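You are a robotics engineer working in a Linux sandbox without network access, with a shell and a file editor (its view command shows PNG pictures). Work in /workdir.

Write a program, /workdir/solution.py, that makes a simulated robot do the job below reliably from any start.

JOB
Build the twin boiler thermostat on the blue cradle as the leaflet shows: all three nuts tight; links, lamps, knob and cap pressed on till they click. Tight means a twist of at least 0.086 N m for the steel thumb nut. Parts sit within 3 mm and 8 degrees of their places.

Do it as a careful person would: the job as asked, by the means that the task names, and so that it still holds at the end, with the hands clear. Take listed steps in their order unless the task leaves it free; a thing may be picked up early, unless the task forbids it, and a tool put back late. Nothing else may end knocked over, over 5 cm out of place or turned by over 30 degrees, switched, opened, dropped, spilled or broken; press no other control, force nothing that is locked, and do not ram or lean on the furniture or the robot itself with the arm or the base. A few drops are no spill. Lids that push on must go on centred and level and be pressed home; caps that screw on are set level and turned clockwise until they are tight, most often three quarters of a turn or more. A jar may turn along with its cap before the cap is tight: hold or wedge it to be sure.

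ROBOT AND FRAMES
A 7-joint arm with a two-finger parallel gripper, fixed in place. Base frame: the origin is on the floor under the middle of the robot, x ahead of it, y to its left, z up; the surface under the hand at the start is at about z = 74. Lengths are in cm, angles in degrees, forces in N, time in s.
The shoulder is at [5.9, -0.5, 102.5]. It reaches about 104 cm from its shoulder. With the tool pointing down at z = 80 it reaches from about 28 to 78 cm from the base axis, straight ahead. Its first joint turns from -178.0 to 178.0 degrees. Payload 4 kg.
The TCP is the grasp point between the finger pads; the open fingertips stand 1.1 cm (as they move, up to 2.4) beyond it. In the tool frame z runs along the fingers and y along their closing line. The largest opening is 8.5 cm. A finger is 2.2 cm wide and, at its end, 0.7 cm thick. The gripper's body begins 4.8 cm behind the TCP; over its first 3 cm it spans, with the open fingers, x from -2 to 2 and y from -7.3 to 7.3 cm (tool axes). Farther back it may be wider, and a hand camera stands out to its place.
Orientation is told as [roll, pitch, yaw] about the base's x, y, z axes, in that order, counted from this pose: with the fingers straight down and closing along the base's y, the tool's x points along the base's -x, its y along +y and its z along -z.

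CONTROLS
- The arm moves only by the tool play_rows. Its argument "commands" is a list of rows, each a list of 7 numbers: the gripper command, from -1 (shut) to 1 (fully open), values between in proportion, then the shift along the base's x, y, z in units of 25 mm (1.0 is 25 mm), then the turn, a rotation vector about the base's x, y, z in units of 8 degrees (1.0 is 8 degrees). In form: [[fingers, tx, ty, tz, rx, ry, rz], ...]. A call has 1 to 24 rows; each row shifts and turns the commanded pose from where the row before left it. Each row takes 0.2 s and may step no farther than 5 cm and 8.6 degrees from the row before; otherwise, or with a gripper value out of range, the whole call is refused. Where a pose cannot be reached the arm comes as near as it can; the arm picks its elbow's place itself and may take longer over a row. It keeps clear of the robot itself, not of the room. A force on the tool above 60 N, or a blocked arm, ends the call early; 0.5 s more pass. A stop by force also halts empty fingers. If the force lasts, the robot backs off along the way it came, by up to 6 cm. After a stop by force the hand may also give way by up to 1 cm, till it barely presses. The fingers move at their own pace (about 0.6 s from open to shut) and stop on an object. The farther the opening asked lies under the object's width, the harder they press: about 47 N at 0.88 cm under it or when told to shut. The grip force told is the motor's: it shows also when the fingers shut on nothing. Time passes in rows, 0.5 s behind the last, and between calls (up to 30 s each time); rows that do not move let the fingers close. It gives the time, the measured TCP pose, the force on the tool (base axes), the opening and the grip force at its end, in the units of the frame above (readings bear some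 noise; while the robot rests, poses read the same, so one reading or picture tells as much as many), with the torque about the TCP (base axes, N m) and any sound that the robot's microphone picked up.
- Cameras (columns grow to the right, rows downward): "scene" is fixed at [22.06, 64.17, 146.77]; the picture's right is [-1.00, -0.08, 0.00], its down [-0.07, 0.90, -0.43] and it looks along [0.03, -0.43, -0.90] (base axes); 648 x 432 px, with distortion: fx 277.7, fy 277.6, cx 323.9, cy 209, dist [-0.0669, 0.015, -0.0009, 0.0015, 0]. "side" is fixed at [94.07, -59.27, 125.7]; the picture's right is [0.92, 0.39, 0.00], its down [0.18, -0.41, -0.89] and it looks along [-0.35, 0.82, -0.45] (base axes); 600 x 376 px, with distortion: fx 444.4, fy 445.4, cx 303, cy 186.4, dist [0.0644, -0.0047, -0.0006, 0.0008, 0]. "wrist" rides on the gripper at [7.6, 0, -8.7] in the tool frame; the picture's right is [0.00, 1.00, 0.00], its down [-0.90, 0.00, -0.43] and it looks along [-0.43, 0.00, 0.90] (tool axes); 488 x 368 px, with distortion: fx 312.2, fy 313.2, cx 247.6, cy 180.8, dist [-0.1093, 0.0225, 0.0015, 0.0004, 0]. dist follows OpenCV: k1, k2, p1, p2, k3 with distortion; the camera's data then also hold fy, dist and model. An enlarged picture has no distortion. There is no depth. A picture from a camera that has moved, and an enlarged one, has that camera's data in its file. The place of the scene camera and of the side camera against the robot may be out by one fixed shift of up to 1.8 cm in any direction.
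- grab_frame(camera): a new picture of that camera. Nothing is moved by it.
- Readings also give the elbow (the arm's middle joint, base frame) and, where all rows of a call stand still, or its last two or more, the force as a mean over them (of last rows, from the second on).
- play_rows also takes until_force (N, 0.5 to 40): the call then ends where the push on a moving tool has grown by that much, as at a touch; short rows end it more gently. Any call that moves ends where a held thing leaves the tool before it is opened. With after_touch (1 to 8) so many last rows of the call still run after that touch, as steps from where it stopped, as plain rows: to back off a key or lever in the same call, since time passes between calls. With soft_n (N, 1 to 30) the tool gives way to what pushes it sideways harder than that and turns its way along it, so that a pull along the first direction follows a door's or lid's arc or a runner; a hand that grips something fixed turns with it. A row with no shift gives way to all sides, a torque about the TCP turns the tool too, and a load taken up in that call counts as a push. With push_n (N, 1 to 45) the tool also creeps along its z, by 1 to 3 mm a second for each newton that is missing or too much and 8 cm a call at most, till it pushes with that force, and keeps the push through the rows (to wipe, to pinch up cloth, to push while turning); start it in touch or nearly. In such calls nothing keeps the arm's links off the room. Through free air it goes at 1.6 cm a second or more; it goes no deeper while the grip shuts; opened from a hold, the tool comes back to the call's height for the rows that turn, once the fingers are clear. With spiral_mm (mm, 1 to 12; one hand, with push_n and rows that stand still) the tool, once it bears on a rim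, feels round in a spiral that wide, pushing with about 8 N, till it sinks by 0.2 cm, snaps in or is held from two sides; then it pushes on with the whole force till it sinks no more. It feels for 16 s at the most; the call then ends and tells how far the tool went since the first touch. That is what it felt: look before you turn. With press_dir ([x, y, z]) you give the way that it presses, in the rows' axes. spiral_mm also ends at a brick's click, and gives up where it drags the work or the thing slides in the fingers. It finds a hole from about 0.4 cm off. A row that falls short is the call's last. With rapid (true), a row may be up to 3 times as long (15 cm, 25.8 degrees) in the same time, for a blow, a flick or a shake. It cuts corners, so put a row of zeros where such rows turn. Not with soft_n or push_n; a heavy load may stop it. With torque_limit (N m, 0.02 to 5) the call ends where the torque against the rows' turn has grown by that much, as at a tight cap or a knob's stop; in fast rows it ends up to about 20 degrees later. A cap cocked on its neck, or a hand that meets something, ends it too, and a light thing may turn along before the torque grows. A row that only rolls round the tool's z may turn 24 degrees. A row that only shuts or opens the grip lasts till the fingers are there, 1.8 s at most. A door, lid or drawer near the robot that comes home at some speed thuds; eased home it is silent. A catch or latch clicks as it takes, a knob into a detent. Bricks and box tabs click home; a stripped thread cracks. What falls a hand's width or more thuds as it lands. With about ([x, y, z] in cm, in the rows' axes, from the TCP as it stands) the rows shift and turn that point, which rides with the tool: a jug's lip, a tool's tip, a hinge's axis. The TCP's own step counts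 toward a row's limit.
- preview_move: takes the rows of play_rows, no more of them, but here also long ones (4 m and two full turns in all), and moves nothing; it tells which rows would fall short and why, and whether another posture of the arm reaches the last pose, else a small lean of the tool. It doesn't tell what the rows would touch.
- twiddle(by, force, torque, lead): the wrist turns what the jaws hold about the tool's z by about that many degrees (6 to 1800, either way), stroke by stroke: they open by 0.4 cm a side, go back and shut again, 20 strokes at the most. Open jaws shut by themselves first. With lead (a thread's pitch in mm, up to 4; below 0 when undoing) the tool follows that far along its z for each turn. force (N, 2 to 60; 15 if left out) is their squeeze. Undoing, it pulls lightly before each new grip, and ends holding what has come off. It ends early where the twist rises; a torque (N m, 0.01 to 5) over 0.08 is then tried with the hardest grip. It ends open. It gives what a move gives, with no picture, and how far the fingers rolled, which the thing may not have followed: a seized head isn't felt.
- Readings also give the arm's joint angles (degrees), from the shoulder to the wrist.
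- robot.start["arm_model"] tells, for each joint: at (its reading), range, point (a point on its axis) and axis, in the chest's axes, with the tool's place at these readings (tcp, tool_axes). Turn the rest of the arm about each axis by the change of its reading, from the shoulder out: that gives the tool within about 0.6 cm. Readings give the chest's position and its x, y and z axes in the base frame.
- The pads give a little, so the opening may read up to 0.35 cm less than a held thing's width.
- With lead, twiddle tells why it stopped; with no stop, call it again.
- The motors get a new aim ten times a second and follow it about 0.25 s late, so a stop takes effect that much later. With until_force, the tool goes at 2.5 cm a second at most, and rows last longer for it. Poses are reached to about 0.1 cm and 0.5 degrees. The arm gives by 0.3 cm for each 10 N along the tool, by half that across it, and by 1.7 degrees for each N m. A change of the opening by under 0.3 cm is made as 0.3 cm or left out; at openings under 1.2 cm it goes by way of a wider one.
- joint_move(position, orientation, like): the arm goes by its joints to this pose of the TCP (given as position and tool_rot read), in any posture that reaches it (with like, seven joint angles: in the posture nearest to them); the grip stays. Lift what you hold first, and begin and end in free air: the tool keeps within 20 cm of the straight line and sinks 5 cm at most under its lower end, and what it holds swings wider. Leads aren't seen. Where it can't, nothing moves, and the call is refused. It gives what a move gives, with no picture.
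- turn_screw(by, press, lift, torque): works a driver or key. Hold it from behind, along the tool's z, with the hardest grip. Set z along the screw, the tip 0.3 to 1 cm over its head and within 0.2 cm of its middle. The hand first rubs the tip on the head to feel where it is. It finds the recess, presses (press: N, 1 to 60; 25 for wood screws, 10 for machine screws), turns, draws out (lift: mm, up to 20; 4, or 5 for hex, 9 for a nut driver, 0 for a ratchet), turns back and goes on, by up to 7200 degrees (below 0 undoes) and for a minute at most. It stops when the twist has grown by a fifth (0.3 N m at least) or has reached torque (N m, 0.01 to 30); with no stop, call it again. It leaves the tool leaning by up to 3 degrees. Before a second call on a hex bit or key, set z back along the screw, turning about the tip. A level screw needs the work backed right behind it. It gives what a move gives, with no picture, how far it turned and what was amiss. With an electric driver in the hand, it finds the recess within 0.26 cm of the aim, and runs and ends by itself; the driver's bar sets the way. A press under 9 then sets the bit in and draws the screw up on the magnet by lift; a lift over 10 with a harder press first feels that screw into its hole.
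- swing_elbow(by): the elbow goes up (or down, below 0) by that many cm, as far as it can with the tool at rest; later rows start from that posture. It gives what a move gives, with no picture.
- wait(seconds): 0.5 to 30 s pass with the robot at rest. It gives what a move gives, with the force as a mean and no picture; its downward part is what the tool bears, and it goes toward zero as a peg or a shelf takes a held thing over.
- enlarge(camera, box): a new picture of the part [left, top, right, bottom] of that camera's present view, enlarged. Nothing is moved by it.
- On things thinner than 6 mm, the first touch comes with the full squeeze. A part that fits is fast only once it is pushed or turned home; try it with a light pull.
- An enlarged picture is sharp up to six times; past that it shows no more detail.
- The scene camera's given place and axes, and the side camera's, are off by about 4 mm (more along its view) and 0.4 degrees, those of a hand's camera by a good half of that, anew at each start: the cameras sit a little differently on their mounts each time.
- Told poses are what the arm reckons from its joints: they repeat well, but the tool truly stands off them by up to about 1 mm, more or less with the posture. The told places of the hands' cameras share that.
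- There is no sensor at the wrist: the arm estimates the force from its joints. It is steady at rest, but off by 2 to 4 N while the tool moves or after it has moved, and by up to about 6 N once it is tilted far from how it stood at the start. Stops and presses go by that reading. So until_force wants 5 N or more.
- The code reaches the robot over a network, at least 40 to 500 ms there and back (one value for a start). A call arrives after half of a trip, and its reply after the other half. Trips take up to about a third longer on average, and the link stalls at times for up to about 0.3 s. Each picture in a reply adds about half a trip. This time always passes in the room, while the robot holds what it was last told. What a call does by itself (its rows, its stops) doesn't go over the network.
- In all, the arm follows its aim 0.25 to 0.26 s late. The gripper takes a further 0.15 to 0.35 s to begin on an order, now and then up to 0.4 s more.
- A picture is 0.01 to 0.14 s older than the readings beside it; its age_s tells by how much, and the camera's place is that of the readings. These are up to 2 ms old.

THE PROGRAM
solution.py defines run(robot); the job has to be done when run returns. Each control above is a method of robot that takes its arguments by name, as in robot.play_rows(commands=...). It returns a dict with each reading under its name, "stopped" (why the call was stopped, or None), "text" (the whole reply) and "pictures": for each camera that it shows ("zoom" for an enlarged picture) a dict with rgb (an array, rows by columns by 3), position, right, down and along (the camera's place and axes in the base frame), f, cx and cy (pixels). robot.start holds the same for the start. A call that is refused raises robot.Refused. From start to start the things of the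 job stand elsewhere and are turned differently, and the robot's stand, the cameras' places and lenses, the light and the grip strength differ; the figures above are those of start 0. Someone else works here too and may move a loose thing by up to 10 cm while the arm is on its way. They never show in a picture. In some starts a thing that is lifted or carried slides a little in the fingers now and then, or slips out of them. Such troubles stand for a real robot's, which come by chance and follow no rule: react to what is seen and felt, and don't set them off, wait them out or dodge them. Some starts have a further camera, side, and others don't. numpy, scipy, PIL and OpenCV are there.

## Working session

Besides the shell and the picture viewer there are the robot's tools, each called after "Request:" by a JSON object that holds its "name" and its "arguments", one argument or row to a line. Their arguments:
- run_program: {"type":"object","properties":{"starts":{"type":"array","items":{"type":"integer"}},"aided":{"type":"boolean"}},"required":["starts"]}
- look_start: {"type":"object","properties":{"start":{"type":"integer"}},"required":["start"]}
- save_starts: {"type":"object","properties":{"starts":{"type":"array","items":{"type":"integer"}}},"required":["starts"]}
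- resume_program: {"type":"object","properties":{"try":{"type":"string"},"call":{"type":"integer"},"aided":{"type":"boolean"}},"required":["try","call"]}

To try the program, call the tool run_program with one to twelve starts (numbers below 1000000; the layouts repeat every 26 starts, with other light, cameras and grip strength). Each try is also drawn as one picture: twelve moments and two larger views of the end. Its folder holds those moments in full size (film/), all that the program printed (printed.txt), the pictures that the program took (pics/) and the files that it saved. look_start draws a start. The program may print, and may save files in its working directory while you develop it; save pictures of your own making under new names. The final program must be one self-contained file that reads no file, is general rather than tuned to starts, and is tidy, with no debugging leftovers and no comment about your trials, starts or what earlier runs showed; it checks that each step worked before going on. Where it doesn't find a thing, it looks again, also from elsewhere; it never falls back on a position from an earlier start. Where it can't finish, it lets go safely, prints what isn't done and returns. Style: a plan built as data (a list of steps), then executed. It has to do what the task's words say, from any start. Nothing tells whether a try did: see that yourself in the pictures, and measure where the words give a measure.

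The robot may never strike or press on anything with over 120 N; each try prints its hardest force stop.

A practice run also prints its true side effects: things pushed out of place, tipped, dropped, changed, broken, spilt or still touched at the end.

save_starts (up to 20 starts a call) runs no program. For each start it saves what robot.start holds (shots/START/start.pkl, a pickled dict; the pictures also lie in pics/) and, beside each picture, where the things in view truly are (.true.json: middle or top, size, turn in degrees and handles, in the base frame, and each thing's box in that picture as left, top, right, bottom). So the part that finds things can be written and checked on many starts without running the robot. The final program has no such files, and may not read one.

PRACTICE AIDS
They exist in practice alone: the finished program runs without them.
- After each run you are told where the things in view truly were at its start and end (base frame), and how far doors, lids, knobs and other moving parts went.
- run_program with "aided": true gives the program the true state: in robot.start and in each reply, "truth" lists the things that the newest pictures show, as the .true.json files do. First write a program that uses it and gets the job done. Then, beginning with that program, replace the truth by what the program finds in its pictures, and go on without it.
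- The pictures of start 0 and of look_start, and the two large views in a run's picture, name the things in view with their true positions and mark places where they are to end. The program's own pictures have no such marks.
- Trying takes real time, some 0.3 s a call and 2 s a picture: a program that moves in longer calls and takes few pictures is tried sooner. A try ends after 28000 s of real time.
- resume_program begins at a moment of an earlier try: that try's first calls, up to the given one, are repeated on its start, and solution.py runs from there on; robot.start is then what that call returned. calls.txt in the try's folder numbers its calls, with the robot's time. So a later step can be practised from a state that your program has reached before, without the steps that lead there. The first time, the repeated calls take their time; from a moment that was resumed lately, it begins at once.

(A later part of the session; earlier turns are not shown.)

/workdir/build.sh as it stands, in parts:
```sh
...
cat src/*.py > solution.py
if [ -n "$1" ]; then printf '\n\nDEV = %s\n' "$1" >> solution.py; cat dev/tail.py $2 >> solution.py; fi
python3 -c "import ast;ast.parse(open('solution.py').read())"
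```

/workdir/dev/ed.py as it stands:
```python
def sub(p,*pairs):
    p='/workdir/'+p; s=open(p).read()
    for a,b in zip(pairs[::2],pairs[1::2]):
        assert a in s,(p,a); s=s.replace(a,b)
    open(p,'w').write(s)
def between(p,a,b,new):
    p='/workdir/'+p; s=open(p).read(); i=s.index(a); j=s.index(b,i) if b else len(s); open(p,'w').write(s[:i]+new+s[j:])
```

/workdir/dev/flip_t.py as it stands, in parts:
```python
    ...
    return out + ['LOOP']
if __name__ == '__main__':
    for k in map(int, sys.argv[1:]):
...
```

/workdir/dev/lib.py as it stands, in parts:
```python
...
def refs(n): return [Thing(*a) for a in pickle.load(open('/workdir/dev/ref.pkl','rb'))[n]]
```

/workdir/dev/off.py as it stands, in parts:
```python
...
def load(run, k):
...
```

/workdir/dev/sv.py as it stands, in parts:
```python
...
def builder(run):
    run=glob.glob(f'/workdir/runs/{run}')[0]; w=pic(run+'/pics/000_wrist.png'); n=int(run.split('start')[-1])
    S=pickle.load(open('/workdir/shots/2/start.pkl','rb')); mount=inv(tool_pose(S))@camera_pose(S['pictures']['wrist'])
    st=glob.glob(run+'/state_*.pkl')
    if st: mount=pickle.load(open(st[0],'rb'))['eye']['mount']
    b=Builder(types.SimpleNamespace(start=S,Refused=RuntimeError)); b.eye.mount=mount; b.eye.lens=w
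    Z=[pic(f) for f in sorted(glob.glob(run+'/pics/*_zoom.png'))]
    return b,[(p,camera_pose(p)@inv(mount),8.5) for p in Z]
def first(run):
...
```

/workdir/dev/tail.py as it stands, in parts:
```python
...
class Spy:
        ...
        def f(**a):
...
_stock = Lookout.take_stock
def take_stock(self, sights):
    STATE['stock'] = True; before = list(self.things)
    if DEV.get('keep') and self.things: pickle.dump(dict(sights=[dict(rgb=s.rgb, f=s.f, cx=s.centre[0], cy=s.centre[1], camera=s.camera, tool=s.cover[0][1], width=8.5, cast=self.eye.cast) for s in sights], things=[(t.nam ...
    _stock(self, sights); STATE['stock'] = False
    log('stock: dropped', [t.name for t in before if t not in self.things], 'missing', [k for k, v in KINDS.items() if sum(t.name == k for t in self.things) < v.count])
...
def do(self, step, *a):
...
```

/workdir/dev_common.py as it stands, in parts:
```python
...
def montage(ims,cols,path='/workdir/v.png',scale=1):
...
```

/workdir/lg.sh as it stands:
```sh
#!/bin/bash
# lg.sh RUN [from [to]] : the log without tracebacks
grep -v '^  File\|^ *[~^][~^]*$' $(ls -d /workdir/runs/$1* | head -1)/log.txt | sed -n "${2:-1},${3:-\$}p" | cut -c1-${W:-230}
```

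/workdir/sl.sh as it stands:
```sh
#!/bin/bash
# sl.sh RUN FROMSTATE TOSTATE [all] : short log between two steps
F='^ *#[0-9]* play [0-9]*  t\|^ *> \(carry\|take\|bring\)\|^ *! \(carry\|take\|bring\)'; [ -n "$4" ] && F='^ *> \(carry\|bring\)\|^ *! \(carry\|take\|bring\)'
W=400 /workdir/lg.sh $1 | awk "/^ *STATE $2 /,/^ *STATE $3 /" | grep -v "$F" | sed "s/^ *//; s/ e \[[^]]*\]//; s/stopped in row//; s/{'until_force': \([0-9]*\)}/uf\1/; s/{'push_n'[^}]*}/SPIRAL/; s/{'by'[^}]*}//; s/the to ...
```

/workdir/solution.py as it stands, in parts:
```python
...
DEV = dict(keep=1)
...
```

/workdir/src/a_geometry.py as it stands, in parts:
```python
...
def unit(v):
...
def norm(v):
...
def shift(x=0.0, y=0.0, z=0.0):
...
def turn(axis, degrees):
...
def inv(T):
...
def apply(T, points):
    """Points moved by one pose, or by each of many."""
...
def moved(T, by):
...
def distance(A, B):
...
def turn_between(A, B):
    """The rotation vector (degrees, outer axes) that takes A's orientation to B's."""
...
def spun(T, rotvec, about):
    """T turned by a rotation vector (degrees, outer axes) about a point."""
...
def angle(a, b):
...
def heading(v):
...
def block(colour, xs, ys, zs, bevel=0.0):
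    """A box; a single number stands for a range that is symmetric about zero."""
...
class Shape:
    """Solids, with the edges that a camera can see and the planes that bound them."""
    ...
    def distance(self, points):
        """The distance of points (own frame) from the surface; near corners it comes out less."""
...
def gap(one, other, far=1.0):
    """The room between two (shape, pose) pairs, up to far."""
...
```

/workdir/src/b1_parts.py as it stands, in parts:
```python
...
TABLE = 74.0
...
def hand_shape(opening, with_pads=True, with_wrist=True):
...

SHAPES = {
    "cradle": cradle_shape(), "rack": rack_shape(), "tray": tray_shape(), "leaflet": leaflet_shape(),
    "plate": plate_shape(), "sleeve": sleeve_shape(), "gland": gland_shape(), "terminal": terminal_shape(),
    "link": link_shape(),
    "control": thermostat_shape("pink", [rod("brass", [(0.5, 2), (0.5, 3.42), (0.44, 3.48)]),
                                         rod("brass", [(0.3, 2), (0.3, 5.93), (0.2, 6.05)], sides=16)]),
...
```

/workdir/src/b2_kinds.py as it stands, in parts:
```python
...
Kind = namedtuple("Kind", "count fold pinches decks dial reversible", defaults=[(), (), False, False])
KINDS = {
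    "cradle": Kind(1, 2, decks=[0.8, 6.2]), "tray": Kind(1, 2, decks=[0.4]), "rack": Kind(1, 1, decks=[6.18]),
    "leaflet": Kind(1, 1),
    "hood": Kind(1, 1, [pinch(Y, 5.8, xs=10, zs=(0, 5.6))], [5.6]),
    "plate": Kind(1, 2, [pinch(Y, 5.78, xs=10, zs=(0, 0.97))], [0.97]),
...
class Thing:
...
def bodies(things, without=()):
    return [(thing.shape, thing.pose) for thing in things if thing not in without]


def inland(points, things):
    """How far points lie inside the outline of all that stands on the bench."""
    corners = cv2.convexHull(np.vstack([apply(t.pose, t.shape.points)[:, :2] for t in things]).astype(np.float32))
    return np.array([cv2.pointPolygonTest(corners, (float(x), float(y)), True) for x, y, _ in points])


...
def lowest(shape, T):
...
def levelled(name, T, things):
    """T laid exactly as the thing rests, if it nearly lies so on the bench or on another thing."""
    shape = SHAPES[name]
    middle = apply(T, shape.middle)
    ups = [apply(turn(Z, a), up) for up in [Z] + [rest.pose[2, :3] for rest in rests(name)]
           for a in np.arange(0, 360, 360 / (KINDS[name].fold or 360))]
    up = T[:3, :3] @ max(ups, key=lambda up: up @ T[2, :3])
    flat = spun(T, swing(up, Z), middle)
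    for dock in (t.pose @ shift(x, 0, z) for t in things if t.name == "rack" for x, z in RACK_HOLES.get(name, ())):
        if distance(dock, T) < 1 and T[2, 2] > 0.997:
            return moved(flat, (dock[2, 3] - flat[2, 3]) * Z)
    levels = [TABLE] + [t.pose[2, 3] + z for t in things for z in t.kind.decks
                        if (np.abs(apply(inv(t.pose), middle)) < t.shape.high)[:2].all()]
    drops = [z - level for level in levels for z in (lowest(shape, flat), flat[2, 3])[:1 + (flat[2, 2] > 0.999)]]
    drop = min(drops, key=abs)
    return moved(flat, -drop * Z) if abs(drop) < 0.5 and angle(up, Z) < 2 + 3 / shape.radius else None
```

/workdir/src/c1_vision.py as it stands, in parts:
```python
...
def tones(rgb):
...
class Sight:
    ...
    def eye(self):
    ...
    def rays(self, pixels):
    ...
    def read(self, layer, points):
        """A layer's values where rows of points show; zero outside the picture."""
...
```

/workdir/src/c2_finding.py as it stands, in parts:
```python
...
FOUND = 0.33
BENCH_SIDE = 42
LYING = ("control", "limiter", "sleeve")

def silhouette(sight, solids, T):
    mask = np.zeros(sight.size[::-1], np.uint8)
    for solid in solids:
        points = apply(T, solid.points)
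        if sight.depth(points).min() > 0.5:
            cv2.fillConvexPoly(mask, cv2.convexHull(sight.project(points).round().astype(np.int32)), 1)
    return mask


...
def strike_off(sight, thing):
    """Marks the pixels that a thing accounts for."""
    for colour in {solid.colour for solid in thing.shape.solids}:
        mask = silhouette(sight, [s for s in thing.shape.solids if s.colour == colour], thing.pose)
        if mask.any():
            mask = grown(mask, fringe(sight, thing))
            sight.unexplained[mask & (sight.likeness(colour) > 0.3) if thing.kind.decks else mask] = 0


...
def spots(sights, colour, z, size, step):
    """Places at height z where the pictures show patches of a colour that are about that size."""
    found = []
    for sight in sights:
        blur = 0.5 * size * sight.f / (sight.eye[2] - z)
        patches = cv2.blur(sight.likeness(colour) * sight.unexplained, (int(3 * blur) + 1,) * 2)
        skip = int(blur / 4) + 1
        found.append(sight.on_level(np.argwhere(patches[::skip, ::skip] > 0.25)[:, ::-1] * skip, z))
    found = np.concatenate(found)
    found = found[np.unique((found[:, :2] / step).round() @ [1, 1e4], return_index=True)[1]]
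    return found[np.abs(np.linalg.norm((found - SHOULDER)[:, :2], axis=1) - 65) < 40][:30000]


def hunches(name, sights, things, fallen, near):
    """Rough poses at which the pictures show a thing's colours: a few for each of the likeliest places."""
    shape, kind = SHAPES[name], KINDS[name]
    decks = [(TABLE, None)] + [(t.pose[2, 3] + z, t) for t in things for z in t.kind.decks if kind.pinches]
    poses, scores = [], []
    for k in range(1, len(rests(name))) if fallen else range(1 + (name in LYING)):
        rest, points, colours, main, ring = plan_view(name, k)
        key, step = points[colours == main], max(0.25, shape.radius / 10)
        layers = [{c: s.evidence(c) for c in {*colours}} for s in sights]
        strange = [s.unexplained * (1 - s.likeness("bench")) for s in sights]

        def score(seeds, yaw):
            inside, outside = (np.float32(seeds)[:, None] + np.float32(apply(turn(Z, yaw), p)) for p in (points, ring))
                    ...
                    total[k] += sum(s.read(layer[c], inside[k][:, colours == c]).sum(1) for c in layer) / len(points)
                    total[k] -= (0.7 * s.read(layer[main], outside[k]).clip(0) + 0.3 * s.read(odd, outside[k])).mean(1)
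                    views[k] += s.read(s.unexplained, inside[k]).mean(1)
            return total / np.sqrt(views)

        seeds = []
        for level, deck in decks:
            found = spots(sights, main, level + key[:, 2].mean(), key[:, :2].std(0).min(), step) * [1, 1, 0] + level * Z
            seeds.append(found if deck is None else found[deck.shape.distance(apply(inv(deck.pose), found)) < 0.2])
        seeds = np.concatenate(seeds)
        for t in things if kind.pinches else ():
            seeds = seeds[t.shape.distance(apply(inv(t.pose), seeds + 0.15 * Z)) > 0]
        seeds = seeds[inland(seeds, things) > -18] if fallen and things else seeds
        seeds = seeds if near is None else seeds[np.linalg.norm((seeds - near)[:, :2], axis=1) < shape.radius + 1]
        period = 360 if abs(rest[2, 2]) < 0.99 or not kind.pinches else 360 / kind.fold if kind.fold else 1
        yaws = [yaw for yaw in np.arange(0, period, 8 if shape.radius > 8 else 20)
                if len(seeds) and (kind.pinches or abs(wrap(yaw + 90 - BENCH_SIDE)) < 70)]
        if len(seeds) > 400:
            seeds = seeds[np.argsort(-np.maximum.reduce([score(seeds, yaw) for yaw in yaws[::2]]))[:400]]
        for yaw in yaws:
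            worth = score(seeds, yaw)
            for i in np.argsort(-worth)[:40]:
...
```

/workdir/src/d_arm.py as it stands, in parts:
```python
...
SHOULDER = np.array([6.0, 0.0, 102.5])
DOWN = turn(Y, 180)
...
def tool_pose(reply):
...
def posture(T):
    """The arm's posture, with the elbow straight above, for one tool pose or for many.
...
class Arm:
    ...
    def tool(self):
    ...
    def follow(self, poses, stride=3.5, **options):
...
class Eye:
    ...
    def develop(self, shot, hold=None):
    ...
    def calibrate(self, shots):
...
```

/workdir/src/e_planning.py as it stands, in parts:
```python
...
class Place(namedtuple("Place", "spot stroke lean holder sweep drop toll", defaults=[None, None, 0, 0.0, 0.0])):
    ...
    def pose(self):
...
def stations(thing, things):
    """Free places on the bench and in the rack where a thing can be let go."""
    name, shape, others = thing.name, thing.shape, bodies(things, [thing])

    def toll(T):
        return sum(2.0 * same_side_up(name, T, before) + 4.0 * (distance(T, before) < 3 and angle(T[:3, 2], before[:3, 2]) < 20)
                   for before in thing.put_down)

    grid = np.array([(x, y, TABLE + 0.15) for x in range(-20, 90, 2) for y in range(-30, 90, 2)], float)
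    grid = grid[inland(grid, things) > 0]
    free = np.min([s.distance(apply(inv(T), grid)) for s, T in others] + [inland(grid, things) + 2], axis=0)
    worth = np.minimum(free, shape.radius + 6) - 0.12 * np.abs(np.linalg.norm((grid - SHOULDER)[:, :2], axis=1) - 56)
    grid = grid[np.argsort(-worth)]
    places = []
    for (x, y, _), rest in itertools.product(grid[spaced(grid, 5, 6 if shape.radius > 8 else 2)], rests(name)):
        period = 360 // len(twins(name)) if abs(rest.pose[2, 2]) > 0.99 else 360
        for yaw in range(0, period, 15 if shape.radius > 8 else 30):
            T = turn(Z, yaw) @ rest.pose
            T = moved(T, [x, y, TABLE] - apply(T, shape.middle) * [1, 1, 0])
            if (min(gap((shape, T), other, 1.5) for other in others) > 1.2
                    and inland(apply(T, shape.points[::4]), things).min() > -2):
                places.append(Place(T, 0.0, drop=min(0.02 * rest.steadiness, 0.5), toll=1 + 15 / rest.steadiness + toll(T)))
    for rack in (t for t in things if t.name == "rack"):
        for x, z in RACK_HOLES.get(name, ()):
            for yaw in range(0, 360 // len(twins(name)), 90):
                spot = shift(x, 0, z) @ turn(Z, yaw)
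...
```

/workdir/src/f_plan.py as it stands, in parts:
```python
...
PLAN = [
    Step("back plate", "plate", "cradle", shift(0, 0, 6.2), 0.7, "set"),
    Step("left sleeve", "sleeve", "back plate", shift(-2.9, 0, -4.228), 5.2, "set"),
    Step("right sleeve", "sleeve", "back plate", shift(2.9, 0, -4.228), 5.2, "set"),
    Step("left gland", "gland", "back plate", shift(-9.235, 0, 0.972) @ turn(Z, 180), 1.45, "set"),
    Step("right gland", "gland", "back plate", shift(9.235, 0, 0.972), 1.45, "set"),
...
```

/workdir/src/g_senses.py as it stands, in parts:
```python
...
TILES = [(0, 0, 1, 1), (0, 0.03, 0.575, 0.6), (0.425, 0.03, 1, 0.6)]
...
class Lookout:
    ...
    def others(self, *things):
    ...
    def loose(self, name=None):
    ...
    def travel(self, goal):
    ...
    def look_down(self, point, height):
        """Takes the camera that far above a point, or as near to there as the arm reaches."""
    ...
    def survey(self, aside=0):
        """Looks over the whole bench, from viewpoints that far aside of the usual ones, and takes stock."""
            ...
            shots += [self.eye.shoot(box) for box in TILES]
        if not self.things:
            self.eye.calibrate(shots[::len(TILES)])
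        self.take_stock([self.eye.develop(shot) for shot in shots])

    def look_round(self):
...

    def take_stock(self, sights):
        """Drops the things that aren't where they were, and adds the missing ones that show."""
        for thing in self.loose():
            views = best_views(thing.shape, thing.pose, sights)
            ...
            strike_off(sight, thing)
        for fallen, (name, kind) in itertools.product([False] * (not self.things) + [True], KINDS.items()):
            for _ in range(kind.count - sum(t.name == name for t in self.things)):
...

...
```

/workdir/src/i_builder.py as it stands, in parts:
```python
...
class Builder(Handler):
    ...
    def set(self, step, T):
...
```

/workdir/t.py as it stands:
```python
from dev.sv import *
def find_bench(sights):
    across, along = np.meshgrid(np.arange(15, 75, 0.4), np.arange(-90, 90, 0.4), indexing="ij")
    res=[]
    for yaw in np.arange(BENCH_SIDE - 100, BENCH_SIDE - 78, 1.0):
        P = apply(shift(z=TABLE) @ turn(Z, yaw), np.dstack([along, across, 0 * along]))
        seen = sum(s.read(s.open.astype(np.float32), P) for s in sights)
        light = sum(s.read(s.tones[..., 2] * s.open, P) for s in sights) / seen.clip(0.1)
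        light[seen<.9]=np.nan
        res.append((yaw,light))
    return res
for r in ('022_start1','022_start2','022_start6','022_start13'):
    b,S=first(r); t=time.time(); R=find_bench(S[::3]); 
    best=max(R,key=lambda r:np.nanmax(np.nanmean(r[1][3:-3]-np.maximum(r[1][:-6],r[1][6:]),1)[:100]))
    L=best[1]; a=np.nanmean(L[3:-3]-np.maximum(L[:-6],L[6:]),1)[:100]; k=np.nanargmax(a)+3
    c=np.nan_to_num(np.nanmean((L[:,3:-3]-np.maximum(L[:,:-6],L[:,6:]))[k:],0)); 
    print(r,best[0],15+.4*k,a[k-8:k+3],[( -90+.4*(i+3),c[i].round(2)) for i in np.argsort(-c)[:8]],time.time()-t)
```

```bash
cd /workdir && W=260 ./lg.sh 022_start2 | awk '/STATE 10 /,/STATE 11 /' | cut -c1-260 | sed -n 8,45p; echo; ./sl.sh 022_start1 13 14 all | cut -c1-200
```

```text
find limiter (True,) [0.79, 0.78, 0.67] [44.97 48.22 75.99] [-0.01  1.    0.02]
#273 play 24  t552 [51.97, 41.88, 89.88] e [ -0.08  -0.08 -10.22] F [-2.5, -0.3, -1.5] w 2.0 0.0 j3 -62 
#274 play 4  t553 [51.87, 41.86, 79.62] e [ 0.02 -0.06  0.04] F [-3.1, -0.3, -1.3] w 2.0 0.2 j3 -60 
f074 limiter q0.65 s0.77 v0.88 [0.13 0.01 0.09 0.46 0.99 0.23]
f075 limiter q0.60 s0.66 v0.88 [ 0.01  0.02  0.01  0.    0.   -0.29]
#276 play 1  t555 [50.66, 43.38, 78.33] e [-0.13 -0.01  0.08] F [-3.6, -0.5, -1.7] w 2.0 0.1 j3 -60 
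#277 play 6 {'until_force': 9} t557 [48.96, 44.92, 77.11] e [0.07 0.01 0.05] F [-1.8, -0.3, -2.4] w 2.0 0.0 j3 -59 
#278 play 2  t558 [48.99, 44.91, 77.12] e [0.04 0.02 0.04] F [-2.0, -0.2, -1.9] w 0.96 61.5 j3 -59 
#279 play 4  t560 [49.1, 44.91, 78.68] e [-0.07  0.02 -0.02] F [-1.0, -0.5, -3.9] w 0.96 61.6 j3 -60 
> bring (548s)
#280 play 24  t566 [43.64, 39.1, 102.38] e [ 0.53 -5.68 -8.25] F [-1.4, 0.6, -0.1] w 0.96 61.6 j3 -45 
#281 play 21  t568 [43.5, 36.87, 102.82] e [ 0.67 -3.45 -8.69] F [-0.4, -0.5, -1.8] w 0.96 61.7 j3 -29 out of reach, approached as far as the arm can: row 6 (row 6: joint 6 at its end (1 is at the shoulder); short by 0.4 cm and 5.0 degrees)
#282 play 1  t569 [43.5, 36.88, 102.79] e [ 0.   -0.03 -0.03] F [-0.4, -0.5, -1.8] w 0.96 61.6 j3 -29 
#283 join 0 {'position': [43.5, 36.88, 102.79], 'orientation': [-28.4, 1.5, -80.5], 'like': [np.float64(36.519777726869144), 30, 0, 90, np.float64(15.542500387214732), np.float64(118.00010554118123), np.float64(62.98022227313086)]} t571 [43.51, 36.87, 102.79] 
! bring the arm did not arrive (out of reach)
! carry the arm did not arrive (out of reach)
! do the arm did not arrive (out of reach)
> do safety limiter (557s)
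> carry limiter (557s)
> bring (557s)
#284 play 16  t573 [43.63, 36.03, 102.46] e [ 0.54 -2.61 -8.33] F [-0.9, -0.4, 0.0] w 0.96 62.1 j3 -10 out of reach, approached as far as the arm can: row 4 (row 4: joint 6 at its end (1 is at the shoulder); short by 0.4 cm and 3.0 degrees)
#285 play 1  t574 [43.62, 36.05, 102.44] e [ 0.01 -0.04 -0.04] F [-0.9, -0.3, -0.1] w 0.96 61.5 j3 -10 
#286 join 0 {'position': [43.62, 36.05, 102.44], 'orientation': [-25.5, -6.7, -87.0], 'like': [np.float64(38.24281128128129), 30, 0, 90, np.float64(10.573063863998847), np.float64(117.72766209757161), np.float64(54.75718871871871)]} t575 [43.6, 36.06, 102.43] 
! bring the arm did not arrive (out of reach)
! carry the arm did not arrive (out of reach)
! do the arm did not arrive (out of reach)
> do safety limiter (561s)
> carry limiter (561s)
> bring (561s)
#287 play 20  t580 [29.7, 55.4, 92.33] e [-0.    0.06 -0.09] F [-1.6, -0.8, -0.4] w 0.96 61.7 j3 10 
f076 rack q0.58 s0.34 v0.22 [ 0.03  0.1  -0.    0.    0.01  0.66]
! bring the rack does not show where it should
! carry the rack does not show where it should
! do the rack does not show where it should
> do safety limiter (567s)
> carry limiter (567s)
> bring (567s)
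#289 play 21  t585 [42.92, 35.62, 101.17] e [ 1.25 -2.2  -7.04] F [-0.4, 1.3, 0.9] w 0.96 61.9 j3 11 out of reach, approached as far as the arm can: row 17 (row 17: joint 6 at its end (1 is at the shoulder); short by 0.9 cm and 3.0 degrees)

STATE 13 call 325
> do hood (697s)
> take hood (697s)
#326 play 23 t681 [83.05, 16.64, 83.1] F [0.3, 0.6, 0.9] w 6.77 0.1 j3 -25 
f090 hood q0.82 s0.95 v0.89 [-0.07 0.12 0.09 -0.02 -0.19 -0.02]
f091 hood q0.82 s0.95 v0.89 [-0. 0.01 0.04 0. -0. 0. ]
#328 play 1 t682 [83.85, 17.8, 81.26] F [0.0, -0.7, 1.8] w 6.77 0.0 j3 -24 
#329 play 6 uf9 t684 [84.27, 18.94, 78.62] F [0.6, -2.4, 1.1] w 6.77 0.0 j3 -24 
#330 play 2 t685 [84.27, 18.9, 78.72] F [0.3, -1.7, 0.8] w 5.8 38.1 j3 -24 
#331 play 4 t687 [84.2, 18.97, 80.16] F [-1.0, -0.9, -1.1] w 5.8 37.6 j3 -24 
! do there is no clear way for the hand
> do hood (706s)
! do there is no clear way for the hand
> do hood (706s)
#332 play 23 t693 [80.43, 16.97, 80.07] F [-0.3, -0.2, 1.4] w 5.8 37.3 j3 22 
f092 hood q0.91 s0.95 v0.48 [ 0.01 0.05 -0.08 -0.1 0.39 0.2 ]
f093 hood q0.91 s0.95 v0.48 [ 0.02 0.06 -0.1 -0.15 0.31 0.19]
#334 play 1 t694 [80.4, 16.91, 79.82] F [0.4, 1.7, 2.0] w 5.8 38.1 j3 21 
#335 play 2 t695 [80.38, 16.87, 78.93] F [-0.5, 1.5, 2.2] w 5.8 37.8 j3 21 
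#336 play 7 uf7 t697 [80.48, 16.98, 78.7] F [-1.3, 0.7, 9.1] w 5.8 38.2 j3 22 
= lower 0.09
#337 play 2 t699 [80.47, 16.97, 78.69] F [-0.9, 1.1, 2.0] w 6.52 0.0 j3 22 
#338 play 4 t700 [78.21, 18.25, 83.05] F [0.1, 2.0, 0.2] w 6.52 0.0 j3 22 
> take hood (721s)
#339 play 5 t702 [78.77, 17.89, 83.19] F [0.2, 0.2, 1.4] w 6.84 0.0 j3 14 
f094 hood q0.90 s0.96 v0.72 [ 0.11 0.02 0.09 -0.19 -0.17 0.29]
f095 hood q0.91 s0.96 v0.72 [-0. 0.01 0.04 -0. -0. 0. ]
#341 play 1 t704 [79.5, 17.6, 81.05] F [0.2, 0.4, 1.5] w 6.84 0.1 j3 13 
#342 play 6 uf9 t705 [79.84, 17.25, 78.21] F [-2.1, 0.0, 2.2] w 6.84 0.1 j3 13 
#343 play 2 t707 [79.83, 17.26, 78.26] F [-1.3, -1.7, 1.5] w 5.8 36.0 j3 13 
#344 play 4 t708 [79.83, 17.2, 79.73] F [0.0, 0.4, -2.0] w 5.8 36.4 j3 13 
#345 play 18 t712 [48.37, 23.83, 94.9] F [0.4, 0.0, -0.2] w 5.8 35.6 j3 20 
#347 play 8 t715 [59.75, 35.15, 94.88] F [-3.7, -1.4, 0.0] w 5.8 35.9 j3 18 
f096 plate q0.62 s0.69 v0.10 [-0.04 0. 0.02 -0.02 -0.02 -0.14]
f097 plate q0.62 s0.69 v0.10 [-0.04 0. 0.02 -0.02 -0.02 -0.14]
#349 play 5 t717 [54.01, 29.43, 93.89] F [0.0, 1.1, 0.9] w 5.8 35.9 j3 19 
f098 hood q0.92 s0.95 v0.38 [ 0.04 -0.01 -0.02 0.01 0.33 -0.04]
f099 hood q0.92 s0.95 v0.37 [ 0.04 -0.01 -0.03 0.01 0.34 -0.04]
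#351 play 1 t718 [53.94, 29.51, 93.63] F [1.1, 1.2, 0.7] w 5.8 36.1 j3 19 
#352 play 2 t719 [54.02, 29.53, 92.69] F [-0.5, 1.3, -0.1] w 5.8 36.3 j3 19 
> set hood (739s)
#353 play 7 uf7 t721 [54.0, 29.57, 91.79] F [-0.1, 1.4, 0.6] w 5.8 35.8 j3 19 
#354 play 13 uf7 t724 [54.02, 29.55, 85.84] F [-1.8, 1.2, 2.0] w 5.8 36.1 j3 18 
#355 play 7 uf7 t726 [54.04, 29.54, 85.48] F [-1.2, -0.4, 4.2] w 5.8 36.2 j3 19 6: TOUCH
= lower 0.03
#356 play 2 t728 [54.05, 29.52, 85.51] F [-1.2, 0.0, 2.6] w 6.52 0.1 j3 18 
#357 play 4 t729 [53.12, 30.41, 90.35] F [0.3, 0.5, -0.8] w 6.52 0.1 j3 19 
f100 hood q0.89 s0.92 v0.71 [ 0.06 0.01 0.04 0.1 -0.07 -0.04]
= inspect 0.04
STATE 14 call 358
```

```bash
cd /workdir
python3 - <<'EOF'
exec(open('dev/ed.py').read())
sub('src/b1_parts.py','''SHAPES = {
''','''SHAPES = {
    "bench": Shape([block("bench", 60, (0, 70), (-3, 0))]),
''')
sub('src/b2_kinds.py','''KINDS = {
    "cradle": Kind(1, 2, decks=[0.8, 6.2]), "tray": Kind(1, 2, decks=[0.4]), "rack": Kind(1, 1, decks=[6.18]),
    "leaflet": Kind(1, 1),
''','''KINDS = {
    "bench": Kind(1, 1, decks=[0.0]), "cradle": Kind(1, 2, decks=[0.8, 6.2]), "tray": Kind(1, 2, decks=[0.4]),
    "rack": Kind(1, 1, decks=[6.18]), "leaflet": Kind(1, 1),
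''',
'''    return [(thing.shape, thing.pose) for thing in things if thing not in without]
''','''    """The shapes and poses of what stands on the bench, which is always the first of the things."""
    return [(thing.shape, thing.pose) for thing in things[1:] if thing not in without]
''',
'''    """How far points lie inside the outline of all that stands on the bench."""
    corners = cv2.convexHull(np.vstack([apply(t.pose, t.shape.points)[:, :2] for t in things]).astype(np.float32))
    return np.array([cv2.pointPolygonTest(corners, (float(x), float(y)), True) for x, y, _ in points])
''','''    """How far points lie inside the edges of the bench."""
    bench = things[0]
    points = apply(inv(bench.pose), points)
    return np.minimum(points - bench.shape.low, bench.shape.high - points)[..., :2].min(-1)
''',
'''    levels = [TABLE] + [t.pose[2, 3] + z for t in things for z in t.kind.decks
                        if (np.abs(apply(inv(t.pose), middle)) < t.shape.high)[:2].all()]
''','''    levels = [TABLE] + [t.pose[2, 3] + z for t in things[1:] for z in t.kind.decks
                        if (np.abs(apply(inv(t.pose), middle)) < t.shape.high)[:2].all()]
''')
sub('src/c2_finding.py','''    for colour in {solid.colour for solid in thing.shape.solids}:
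''','''    for colour in {solid.colour for solid in thing.shape.solids} - {"bench"}:
''',
'''    decks = [(TABLE, None)] + [(t.pose[2, 3] + z, t) for t in things for z in t.kind.decks if kind.pinches]
''','''    decks = [(t.pose[2, 3] + z, t) for t in (things if kind.pinches else things[:1]) for z in t.kind.decks]
''',
'''            seeds.append(found if deck is None else found[deck.shape.distance(apply(inv(deck.pose), found)) < 0.2])
''','''            seeds.append(found[deck.shape.distance(apply(inv(deck.pose), found)) < 0.2])
''',
'''        seeds = seeds[inland(seeds, things) > -18] if fallen and things else seeds
''','',
'''    return found[np.abs(np.linalg.norm((found - SHOULDER)[:, :2], axis=1) - 65) < 40][:30000]
''','''    return found[np.linalg.norm((found - SHOULDER)[:, :2], axis=1) < 105][:30000]
''',
'''def silhouette(''','''def find_bench(sights):
    """The bench, from the light strips along its front edge and its two ends."""
    step, half = 0.4, SHAPES["bench"].high[0] - 0.6
    xs, ys = np.arange(-100, 100, step), np.arange(15, 80, step)
    grid, span = np.dstack([*np.meshgrid(xs, ys), np.zeros((len(ys), len(xs)))]), round(2 * half / step)

    def ridges(light):
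        return np.nan_to_num(light - np.maximum(np.roll(light, 3, 0), np.roll(light, -3, 0))).clip(0).mean(1)

    options = []
    for yaw in range(BENCH_SIDE - 105, BENCH_SIDE - 75):
        T = shift(z=TABLE) @ turn(Z, yaw)
        seen = sum(s.read(s.open.astype(np.float32), apply(T, grid)) for s in sights)
        light = sum(s.read(s.tones[..., 2] * s.open, apply(T, grid)) for s in sights) / np.where(seen > 0.9, seen, np.nan)
        front, ends = ridges(light), ridges(light.T)
        ends = ends[:-span] + ends[span:]
        options.append((front.max() + ends.max(), T @ shift(xs[ends.argmax()] + half, ys[front.argmax()] - 0.6)))
    return Thing("bench", max(options, key=lambda option: option[0])[1])


def silhouette(''','BENCH_SIDE = 42','BENCH_SIDE = 45      # the bearing at which the bench stands, roughly')
sub('src/e_planning.py','''    grid = grid[inland(grid, things) > 0]
    free = np.min([s.distance(apply(inv(T), grid)) for s, T in others] + [inland(grid, things) + 2], axis=0)
    worth = np.minimum(free, shape.radius + 6) - 0.12 * np.abs(np.linalg.norm((grid - SHOULDER)[:, :2], axis=1) - 56)
''','''    free = np.min([s.distance(apply(inv(T), grid)) for s, T in others] + [inland(grid, things) - 3], axis=0)
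    worth = (np.minimum(free, shape.radius + 6) - 0.12 * np.abs(np.linalg.norm((grid - SHOULDER)[:, :2], axis=1) - 56)
             - 0.03 * np.linalg.norm(grid - thing.middle, axis=1))
''','''things).min() > -2):''','''things).min() > 4):''')
sub('src/g_senses.py','''        if not self.things:
            self.eye.calibrate(shots[::len(TILES)])
        self.take_stock([self.eye.develop(shot) for shot in shots])
''','''        first = not self.things
        if first:
            self.eye.calibrate(shots[::len(TILES)])
        sights = [self.eye.develop(shot) for shot in shots]
        self.things = self.things or [find_bench(sights[::len(TILES)])]
        self.take_stock(sights, first)
''','''    def take_stock(self, sights):
        """Drops the things that aren't where they were, and adds the missing ones that show."""
''','''    def take_stock(self, sights, first=False):
        """Drops the things that aren't where they were, and adds the missing ones that show."""
''','[False] * (not self.things) + [True]','[False] * first + [True]')
sub('dev/tail.py','def take_stock(self, sights):','def take_stock(self, sights, first=False):',"if DEV.get('keep') and self.things:","if DEV.get('keep') and not first:",'_stock(self, sights);','_stock(self, sights, first);')
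EOF
cat > det.py <<'EOF'
"""Survey regression: det.py N.. (old surveys) or RUN..; stores the layout in dev/lay/N.pkl"""
from dev.sv import *
os.makedirs('dev/lay',exist_ok=True)
def same(t,r):
    if norm(t.middle-r.middle)>(1.5 if t.name in('leaflet',) else .9): return False
    k=t.kind.fold or 72
    return min(norm(turn_between(t.pose,r.pose@turn(Z,360*i/k))) for i in range(k))<(20 if t.name!='sleeve' else 35)
_find=find
for a in sys.argv[1:]:
    n=int(a.split('start')[-1])%26; t=time.time()
    if 'start' in a: b,S=first(a)
    else: b,_=builder('022_start2'); S=survey(n,('wide','tile'))
    R=refs(n) if n in SURVEYS else [Thing(*x) for x in pickle.load(open(f'dev/lay/{n}.pkl','rb'))] if os.path.exists(f'dev/lay/{n}.pkl') else None
    out=[]
    def find(name,*x,**k):
        M=_find(name,*x,**k); ok=lambda f:R is None or any(same(Thing(name,f.pose),r) for r in R if r.name==name)
        out.append(name[:4]+(':NONE' if not M else (' %d' if ok(M[0]) else ' BAD%d')%(100*M[0].quality)+''.join('x%d'%(100*f.quality) for f in [f for f in M[1:] if not ok(f) and f.quality>.8*M[0].quality][:1]))); return M
    b.things=[find_bench([s for s in S if s.f<350])]; b.take_stock(S,True); B=b.things[0].pose
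    print(a,round(time.time()-t),'s bench',B[:2,3],round(heading(B[:3,0])),' '.join(o for o in out if 'B' in o or 'x' in o[4:] or 'N' in o or int(o[-2:])<55),flush=True)
    if not os.path.exists(f'dev/lay/{n}.pkl'): pickle.dump([(t.name,t.pose) for t in b.things],open(f'dev/lay/{n}.pkl','wb'))
EOF
(python3 det.py 0 3 5 8 9 12 14 > /tmp/a.txt 2>&1 & python3 det.py 022_start6 022_start1 022_start2 022_start13 17 22 23 > /tmp/b.txt 2>&1; wait); cat /tmp/a.txt /tmp/b.txt
```

```text
0 30 s bench [43.13  7.78] -45 
3 30 s bench [28.99 21.92] -45 
5 30 s bench [32.67 25.6 ] -45 
8 30 s bench [36.06 28.99] -45 
9 29 s bench [42.85 14.85] -45 
12 28 s bench [42.85 14.85] -45 
14 30 s bench [39.46 18.24] -45 
022_start6 28 s bench [36.06  7.5 ] -45 
022_start1 27 s bench [39.74 11.17] -45 
022_start2 28 s bench [25.31 18.24] -45 
022_start13 30 s bench [36.06  8.06] -45 
17 29 s bench [28.99 21.92] -45 
22 23 s bench [32.67 11.46] -45 
23 29 s bench [39.74 11.17] -45 
```

```bash
cd /workdir && cat > dev/sim.py <<'EOF'
"""Kinematic dry run of the whole plan on a stored layout: python3 -m dev.sim N.. [from=K to=K]"""
from dev.sv import *
OPT=dict(a.split('=') for a in sys.argv[1:] if '=' in a)
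class Fake:
    Refused=RuntimeError
    def __init__(s):
        s.start=pickle.load(open('/workdir/shots/2/start.pkl','rb')); s.T=tool_pose(s.start); s.w=8.5; s.t=0; s.notes=[]
    def reply(s):
        return dict(position=s.T[:3,3].copy(),tool_rot=Rotation.from_matrix((s.T@inv(DOWN))[:3,:3]).as_euler('xyz',degrees=True),width=s.w,stopped=None,text='snap two sides rose to the torque',wrist_force=[0,0,0],t=s.t)
    def play_rows(s,commands,**k):
        b=s.b
        for r in commands:
            r=np.array(r); s.T=moved(spun(s.T,8*r[4:],s.T[:3,3]),2.5*r[1:4]); w=(r[0]+1)*4.25; s.t+=.2
            s.w=b.hold.width if b.hold and w<b.hold.width else w+.85 if abs(s.w-w-1.9)<.01 or (w==0 and 1.5<s.w<1.91) else w
            if w==0 and not b.hold and s.w==.85: s.w=.6
            span,a=posture(s.T)
            if span>73.3 or span<28 or a[3]>117 or abs(a[4])>172 or abs(a[2])>160: s.notes.append('LIMIT %.1f %s'%(span,a.round()))
            m=min([gap((hand_shape(round(s.w,1)),s.T),o,.1) for o in b.others()]+[lowest(hand_shape(round(s.w,1)),s.T)-TABLE]) if not s.quiet else 1
            if m<-.12: s.notes.append('HIT %.2f %s at %s'%(m,[t.name for t in b.things[1:] if gap((hand_shape(round(s.w,1)),s.T),(t.shape,t.pose))<-.1],s.T[:3,3].round()))
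        return s.reply()
    def joint_move(s,**k): return s.reply()
    twiddle=joint_move
class Dry(Builder):
    def note(s,*a): s.arm.robot.notes.append(' '.join(map(str,a)))
    def survey(s,aside=0): pass
    def relocate(s,t): return True
    def examine(s,t): s.look_down(t.middle,24+.5*t.shape.radius); t.examined=True
    def measure_hold(s): pass
    def measure_holder(s,h,L): [s.travel(T) for T in L]
    def inspect(s,t,rise=0): return 0
    def insert(s,T,stroke,proud): s.arm.follow([T@s.hold.grip])
    def take(s,t,seat):
        s.arm.robot.quiet=False; Builder.take(s,t,seat); s.note('%s(w%.1f t%.0f)'%('take' if t.name==s.part else 'MOVE '+t.name,s.hold.width,angle(s.arm.tool[:3,2],-Z)))
    def rake(s,t):
        at=t.middle; s.arm.robot.quiet=True; Builder.rake(s,t); s.arm.robot.quiet=False; s.note('RAKE',t.name,at.round(),(t.middle-at).round())
    def press(s,step,T): s.set(step,T)
    def screw(s,step,T): s.set(step,T)
def setup(n):
    r=Fake(); r.quiet=False; b=r.b=Dry(r); b.things=[Thing(*x) for x in pickle.load(open(f'/workdir/dev/lay/{n}.pkl','rb'))]
    for t in b.things: t.examined=t.pose[2,2]>.9
    return r,b
def play(r,b,ks):
    out=[]
    for k in ks:
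        step=PLAN[k]; b.part=step.part; r.notes=[]; t=time.time(); ok=False
        for attempt in range(3):
            try: b.do(step,attempt); ok=True; break
            except Trouble as e: r.notes.append('TROUBLE '+str(e))
        N=[x for i,x in enumerate(r.notes) if not i or x[:4]!=r.notes[i-1][:4] or x[:4] in('take','MOVE','RAKE')]
        if len(N)>1 or time.time()-t>20 or 'all' in OPT: out.append('%s: %s%s'%(step.label,' '.join(N),' [%.0fs]'%(time.time()-t) if time.time()-t>20 else ''))
        if not ok: out.append('FAILED'); break
    return out
if __name__=='__main__':
    for n in [int(a) for a in sys.argv[1:] if '=' not in a]:
        r,b=setup(n); t=time.time(); out=play(r,b,range(int(OPT.get('to',20))))
        print('==',n,'%.0fs'%(time.time()-t),' | '.join(out),flush=True)
EOF
(python3 -m dev.sim 0 3 5 8 9 12 14 > /tmp/a.txt 2>&1 & python3 -m dev.sim 1 2 6 13 17 22 23 > /tmp/b.txt 2>&1; wait); cat /tmp/a.txt /tmp/b.txt
```

```text
== 0 15s back plate: HIT -0.26 ['sleeve'] at [59. 25. 83.] TROUBLE the fingers did not close on the sleeve as they should HIT -0.26 ['sleeve'] at [59. 25. 83.] TROUBLE the fingers did not close on the sleeve as they should HIT -0.26 ['sleeve'] at [59. 25. 83.] TROUBLE the fingers did not close on the sleeve as they should | FAILED
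== 3 12s back plate: HIT -0.26 ['sleeve'] at [45. 37. 82.] TROUBLE the fingers did not close on the sleeve as they should HIT -0.26 ['sleeve'] at [45. 37. 82.] TROUBLE the fingers did not close on the sleeve as they should HIT -0.26 ['sleeve'] at [45. 37. 82.] TROUBLE the fingers did not close on the sleeve as they should | FAILED
== 5 14s back plate: HIT -0.42 ['plate'] at [17. 60. 76.] TROUBLE the fingers did not close on the plate as they should HIT -0.42 ['plate'] at [17. 60. 76.] TROUBLE the fingers did not close on the plate as they should HIT -0.42 ['plate'] at [17. 60. 76.] TROUBLE the fingers did not close on the plate as they should | FAILED
== 8 18s FAILED
== 9 5s back plate: HIT -0.43 ['control'] at [62. 32. 78.] TROUBLE the fingers did not close on the control as they should HIT -0.43 ['control'] at [62. 32. 78.] TROUBLE the fingers did not close on the control as they should HIT -0.43 ['control'] at [62. 32. 78.] TROUBLE the fingers did not close on the control as they should | FAILED
== 12 7s back plate: HIT -0.42 ['plate'] at [20. 57. 76.] TROUBLE the fingers did not close on the plate as they should HIT -0.42 ['plate'] at [20. 57. 76.] TROUBLE the fingers did not close on the plate as they should HIT -0.42 ['plate'] at [21. 56. 76.] TROUBLE the fingers did not close on the plate as they should | FAILED
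== 14 16s back plate: HIT -0.37 ['control'] at [54. 34. 77.] TROUBLE the fingers did not close on the control as they should HIT -0.37 ['control'] at [54. 34. 77.] TROUBLE the fingers did not close on the control as they should HIT -0.38 ['control'] at [54. 34. 78.] TROUBLE the fingers did not close on the control as they should | FAILED
== 1 2s back plate: HIT -0.40 ['plate'] at [39. 33. 76.] TROUBLE the fingers did not close on the plate as they should HIT -0.40 ['plate'] at [39. 33. 76.] TROUBLE the fingers did not close on the plate as they should HIT -0.42 ['plate'] at [38. 35. 76.] TROUBLE the fingers did not close on the plate as they should | FAILED
== 2 25s back plate: HIT -0.42 ['plate'] at [18. 43. 76.] TROUBLE the fingers did not close on the plate as they should HIT -0.42 ['plate'] at [18. 43. 76.] TROUBLE the fingers did not close on the plate as they should HIT -0.42 ['plate'] at [17. 43. 76.] TROUBLE the fingers did not close on the plate as they should [25s] | FAILED
== 6 8s back plate: HIT -0.42 ['plate'] at [24. 37. 76.] TROUBLE the fingers did not close on the plate as they should HIT -0.42 ['plate'] at [24. 37. 76.] TROUBLE the fingers did not close on the plate as they should HIT -0.42 ['plate'] at [24. 38. 76.] TROUBLE the fingers did not close on the plate as they should | FAILED
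== 13 19s back plate: HIT -0.42 ['plate'] at [14. 47. 76.] TROUBLE the fingers did not close on the plate as they should HIT -0.42 ['plate'] at [14. 47. 76.] TROUBLE the fingers did not close on the plate as they should HIT -0.42 ['plate'] at [15. 47. 76.] TROUBLE the fingers did not close on the plate as they should | FAILED
== 17 8s back plate: HIT -0.43 ['control'] at [44. 36. 78.] TROUBLE the fingers did not close on the control as they should HIT -0.43 ['control'] at [44. 36. 78.] TROUBLE the fingers did not close on the control as they should HIT -0.43 ['control'] at [45. 36. 79.] TROUBLE the fingers did not close on the control as they should | FAILED
== 22 5s back plate: HIT -0.42 ['plate'] at [39. 13. 76.] TROUBLE the fingers did not close on the plate as they should HIT -0.42 ['plate'] at [39. 13. 76.] TROUBLE the fingers did not close on the plate as they should HIT -0.42 ['plate'] at [39. 13. 76.] TROUBLE the fingers did not close on the plate as they should | FAILED
== 23 17s back plate: HIT -0.42 ['plate'] at [24. 56. 76.] TROUBLE the fingers did not close on the plate as they should HIT -0.42 ['plate'] at [24. 56. 76.] TROUBLE the fingers did not close on the plate as they should HIT -0.42 ['plate'] at [23. 57. 76.] TROUBLE the fingers did not close on the plate as they should | FAILED
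```

```bash
cd /workdir && python3 - <<'EOF'
exec(open('dev/ed.py').read())
between('dev/sim.py',"            s.w=b.hold.width if","            span,a","            s.w=max(w,s.stop)\n")
sub('dev/sim.py',"s.t=0; s.notes=[]","s.t=0; s.notes=[]; s.stop=0","    def survey(s,aside=0): pass\n","""    def survey(s,aside=0): pass
    def line_up(s,t,seat): g,w=Builder.line_up(s,t,seat); s.arm.robot.stop=w; return g,w
    def let_go(s,T): s.arm.robot.stop=0; Builder.let_go(s,T)
""")
EOF
(python3 -m dev.sim 0 3 5 8 9 12 14 > /tmp/a.txt 2>&1 & python3 -m dev.sim 1 2 6 13 17 22 23 > /tmp/b.txt 2>&1; wait); cat /tmp/a.txt /tmp/b.txt | cut -c1-900
```

```text
== 0 116s back plate: MOVE sleeve(w1.7 t0) take(w5.8 t0) | left terminal block: take(w1.4 t0) take(w3.6 t0) | control thermostat: take(w4.2 t0) take(w4.2 t60) | hood: TROUBLE the hood cannot be taken where it lies [66s] | FAILED
== 3 38s back plate: MOVE sleeve(w1.7 t0) take(w5.8 t0) | control thermostat: take(w3.4 t29) take(w4.2 t0)
== 5 44s left sleeve: TROUBLE the sleeve cannot be taken where it lies [38s] | FAILED
== 8 18s FAILED
== 9 48s back plate: MOVE control(w3.4 t1) take(w5.8 t0) | left sleeve: take(w1.2 t18) take(w1.2 t27) take(w1.7 t0) | safety limiter: take(w1.0 t23) take(w4.2 t0) | hood: take(w5.8 t45) LIMIT 74.3 [ 16.  78.  45. 119.  78.]
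== 12 109s safety limiter: take(w1.0 t32) take(w4.2 t0) | hood: TROUBLE the hood cannot be taken where it lies [80s] | FAILED
== 14 5s back plate: MOVE control(w4.2 t0) TROUBLE there is no clear way for the hand | FAILED
== 1 30s hood: take(w5.8 t30) TROUBLE there is no clear way for the hand take(w5.8 t15)
== 2 78s control thermostat: LIMIT 72.0 [ 29.  89.  21. 118. -74.] take(w0.6 t33) LIMIT 71.1 [ 29.  87.  22. 120. -73.] take(w4.2 t0) [20s]
== 6 40s control thermostat: take(w4.2 t0) take(w4.2 t45) | safety limiter: take(w1.0 t63) LIMIT 60.8 [ 63. 123. -18. 118. 130.]
== 13 90s safety limiter: take(w1.0 t32) take(w4.2 t0) [21s]
== 17 32s back plate: MOVE control(w3.4 t14) take(w5.8 t0) | control thermostat: LIMIT 44.9 [  38.  146.   70.   71. -178.] take(w0.6 t63) | safety limiter: take(w1.0 t33) take(w4.2 t0) | FAILED
== 22 31s safety limiter: take(w1.0 t15) take(w4.2 t45) | FAILED
== 23 67s control thermostat: take(w0.6 t33) take(w4.2 t0) | safety limiter: take(w3.4 t14) TROUBLE there is no clear way for the hand [22s] | FAILED
```

```bash
cd /workdir && python3 - <<'EOF'
exec(open('dev/ed.py').read())
sub('dev/sim.py',"if len(N)>1 or","if len(N)>1 or not ok or","        if not ok: out.append('FAILED'); break\n","        if not ok: out.append('FAILED'); pickle.dump(([(t.name,t.pose,t.built_in) for t in b.things],k),open('/tmp/fail.pkl','wb')); break\n")
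EOF
cat > dev/draw.py <<'EOF'
"""Model drawings."""
from dev.lib import *
COL=dict(bench=(90,120,90),blue=(160,90,40),navy=(140,50,20),red=(40,40,200),wood=(90,150,200),white=(235,235,235),steel=(180,180,180),dark=(80,80,80),black=(35,35,35),brass=(40,180,210),copper=(60,110,190),pink=(170,150,230),cream=(190,225,235),brown=(60,80,130),orange=(20,130,240),green=(60,200,60))
def draw(B,at,bearing=45,elev=50,dist=60,size=(480,400),f=700):
    at=np.array(at,float); d=apply(turn(Z,bearing),[np.cos(np.radians(elev)),0,-np.sin(np.radians(elev))]); r=unit(np.cross(d,Z)); C=pose(np.c_[r,np.cross(d,r),d],at-dist*d)
    W,H=size; u,v=np.meshgrid(np.arange(W),np.arange(H)); rays=np.dstack([(u-W/2)/f,(v-H/2)/f,np.ones((H,W))])@C[:3,:3].T
    zb=np.full((H,W),1e9); im=np.full((H,W,3),60,np.uint8)
    for sh,T in B:
        for s in sh.solids:
            P=apply(inv(C)@T,s.points)
            if P[:,2].min()>1:
                px=P[:,:2]/P[:,2:]*f+[W/2,H/2]; (a,c),(b,e)=px.min(0).clip(0,[W,H]).astype(int),(px.max(0)+2).clip(0,[W,H]).astype(int)
            else: a,c,b,e=0,0,W,H
            if b<=a or e<=c: continue
            o=apply(inv(T),C[:3,3]); R=rays[c:e,a:b]@T[:3,:3]; rate=R@s.planes[:,:3].T; t=(s.planes[:,3]-s.planes[:,:3]@o)/np.where(rate==0,1e-9,rate)
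            en=np.where(rate<0,t,-1e9); k=en.argmax(-1); en=en.max(-1); hit=(en<np.where(rate>=0,t,1e9).min(-1))&(en>0)&(en<zb[c:e,a:b])
            sh_=.65+.35*(s.planes[k,:3]@T[:3,:3].T@unit([-.3,.2,1]))
            zb[c:e,a:b][hit]=en[hit]; im[c:e,a:b][hit]=(sh_[...,None]*COL[s.colour])[hit]
    return im
def scene(things,tool=None,w=3): return [(t.shape,t.pose) for t in things]+([] if tool is None else [(hand_shape(round(w,1)),tool)])
EOF
cat > t.py <<'EOF'
from dev.sim import *
from dev.draw import draw,scene
ims=[]
for n in (5,8,14,17,22,23):
    r,b=setup(n); out=play(r,b,range(20)); print(n,out[-2:])
    k=pickle.load(open('/tmp/fail.pkl','rb'))[1]; t=b.hold.thing if b.hold else (b.loose(PLAN[k].part)or b.things)[0]
    ims.append(draw(scene(b.things,b.arm.aim,b.arm.width),t.middle,bearing=-45+180*(n in(14,)),elev=35,dist=90)); cv2.putText(ims[-1],str(n),(5,20),0,.7,(0,255,255),2)
montage(ims,3)
EOF
python3 t.py
```

```text
5 ['left sleeve: TROUBLE the sleeve cannot be taken where it lies', 'FAILED']
8 ['back plate: TROUBLE the hood cannot be taken where it lies', 'FAILED']
14 ['back plate: MOVE control(w4.2 t0) TROUBLE there is no clear way for the hand', 'FAILED']
17 ['clamp bar: TROUBLE the bar cannot be taken where it lies', 'FAILED']
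22 ['clamp bar: TROUBLE the bar cannot be taken where it lies', 'FAILED']
23 ['safety limiter: take(w3.4 t14) TROUBLE there is no clear way for the hand', 'FAILED']
```

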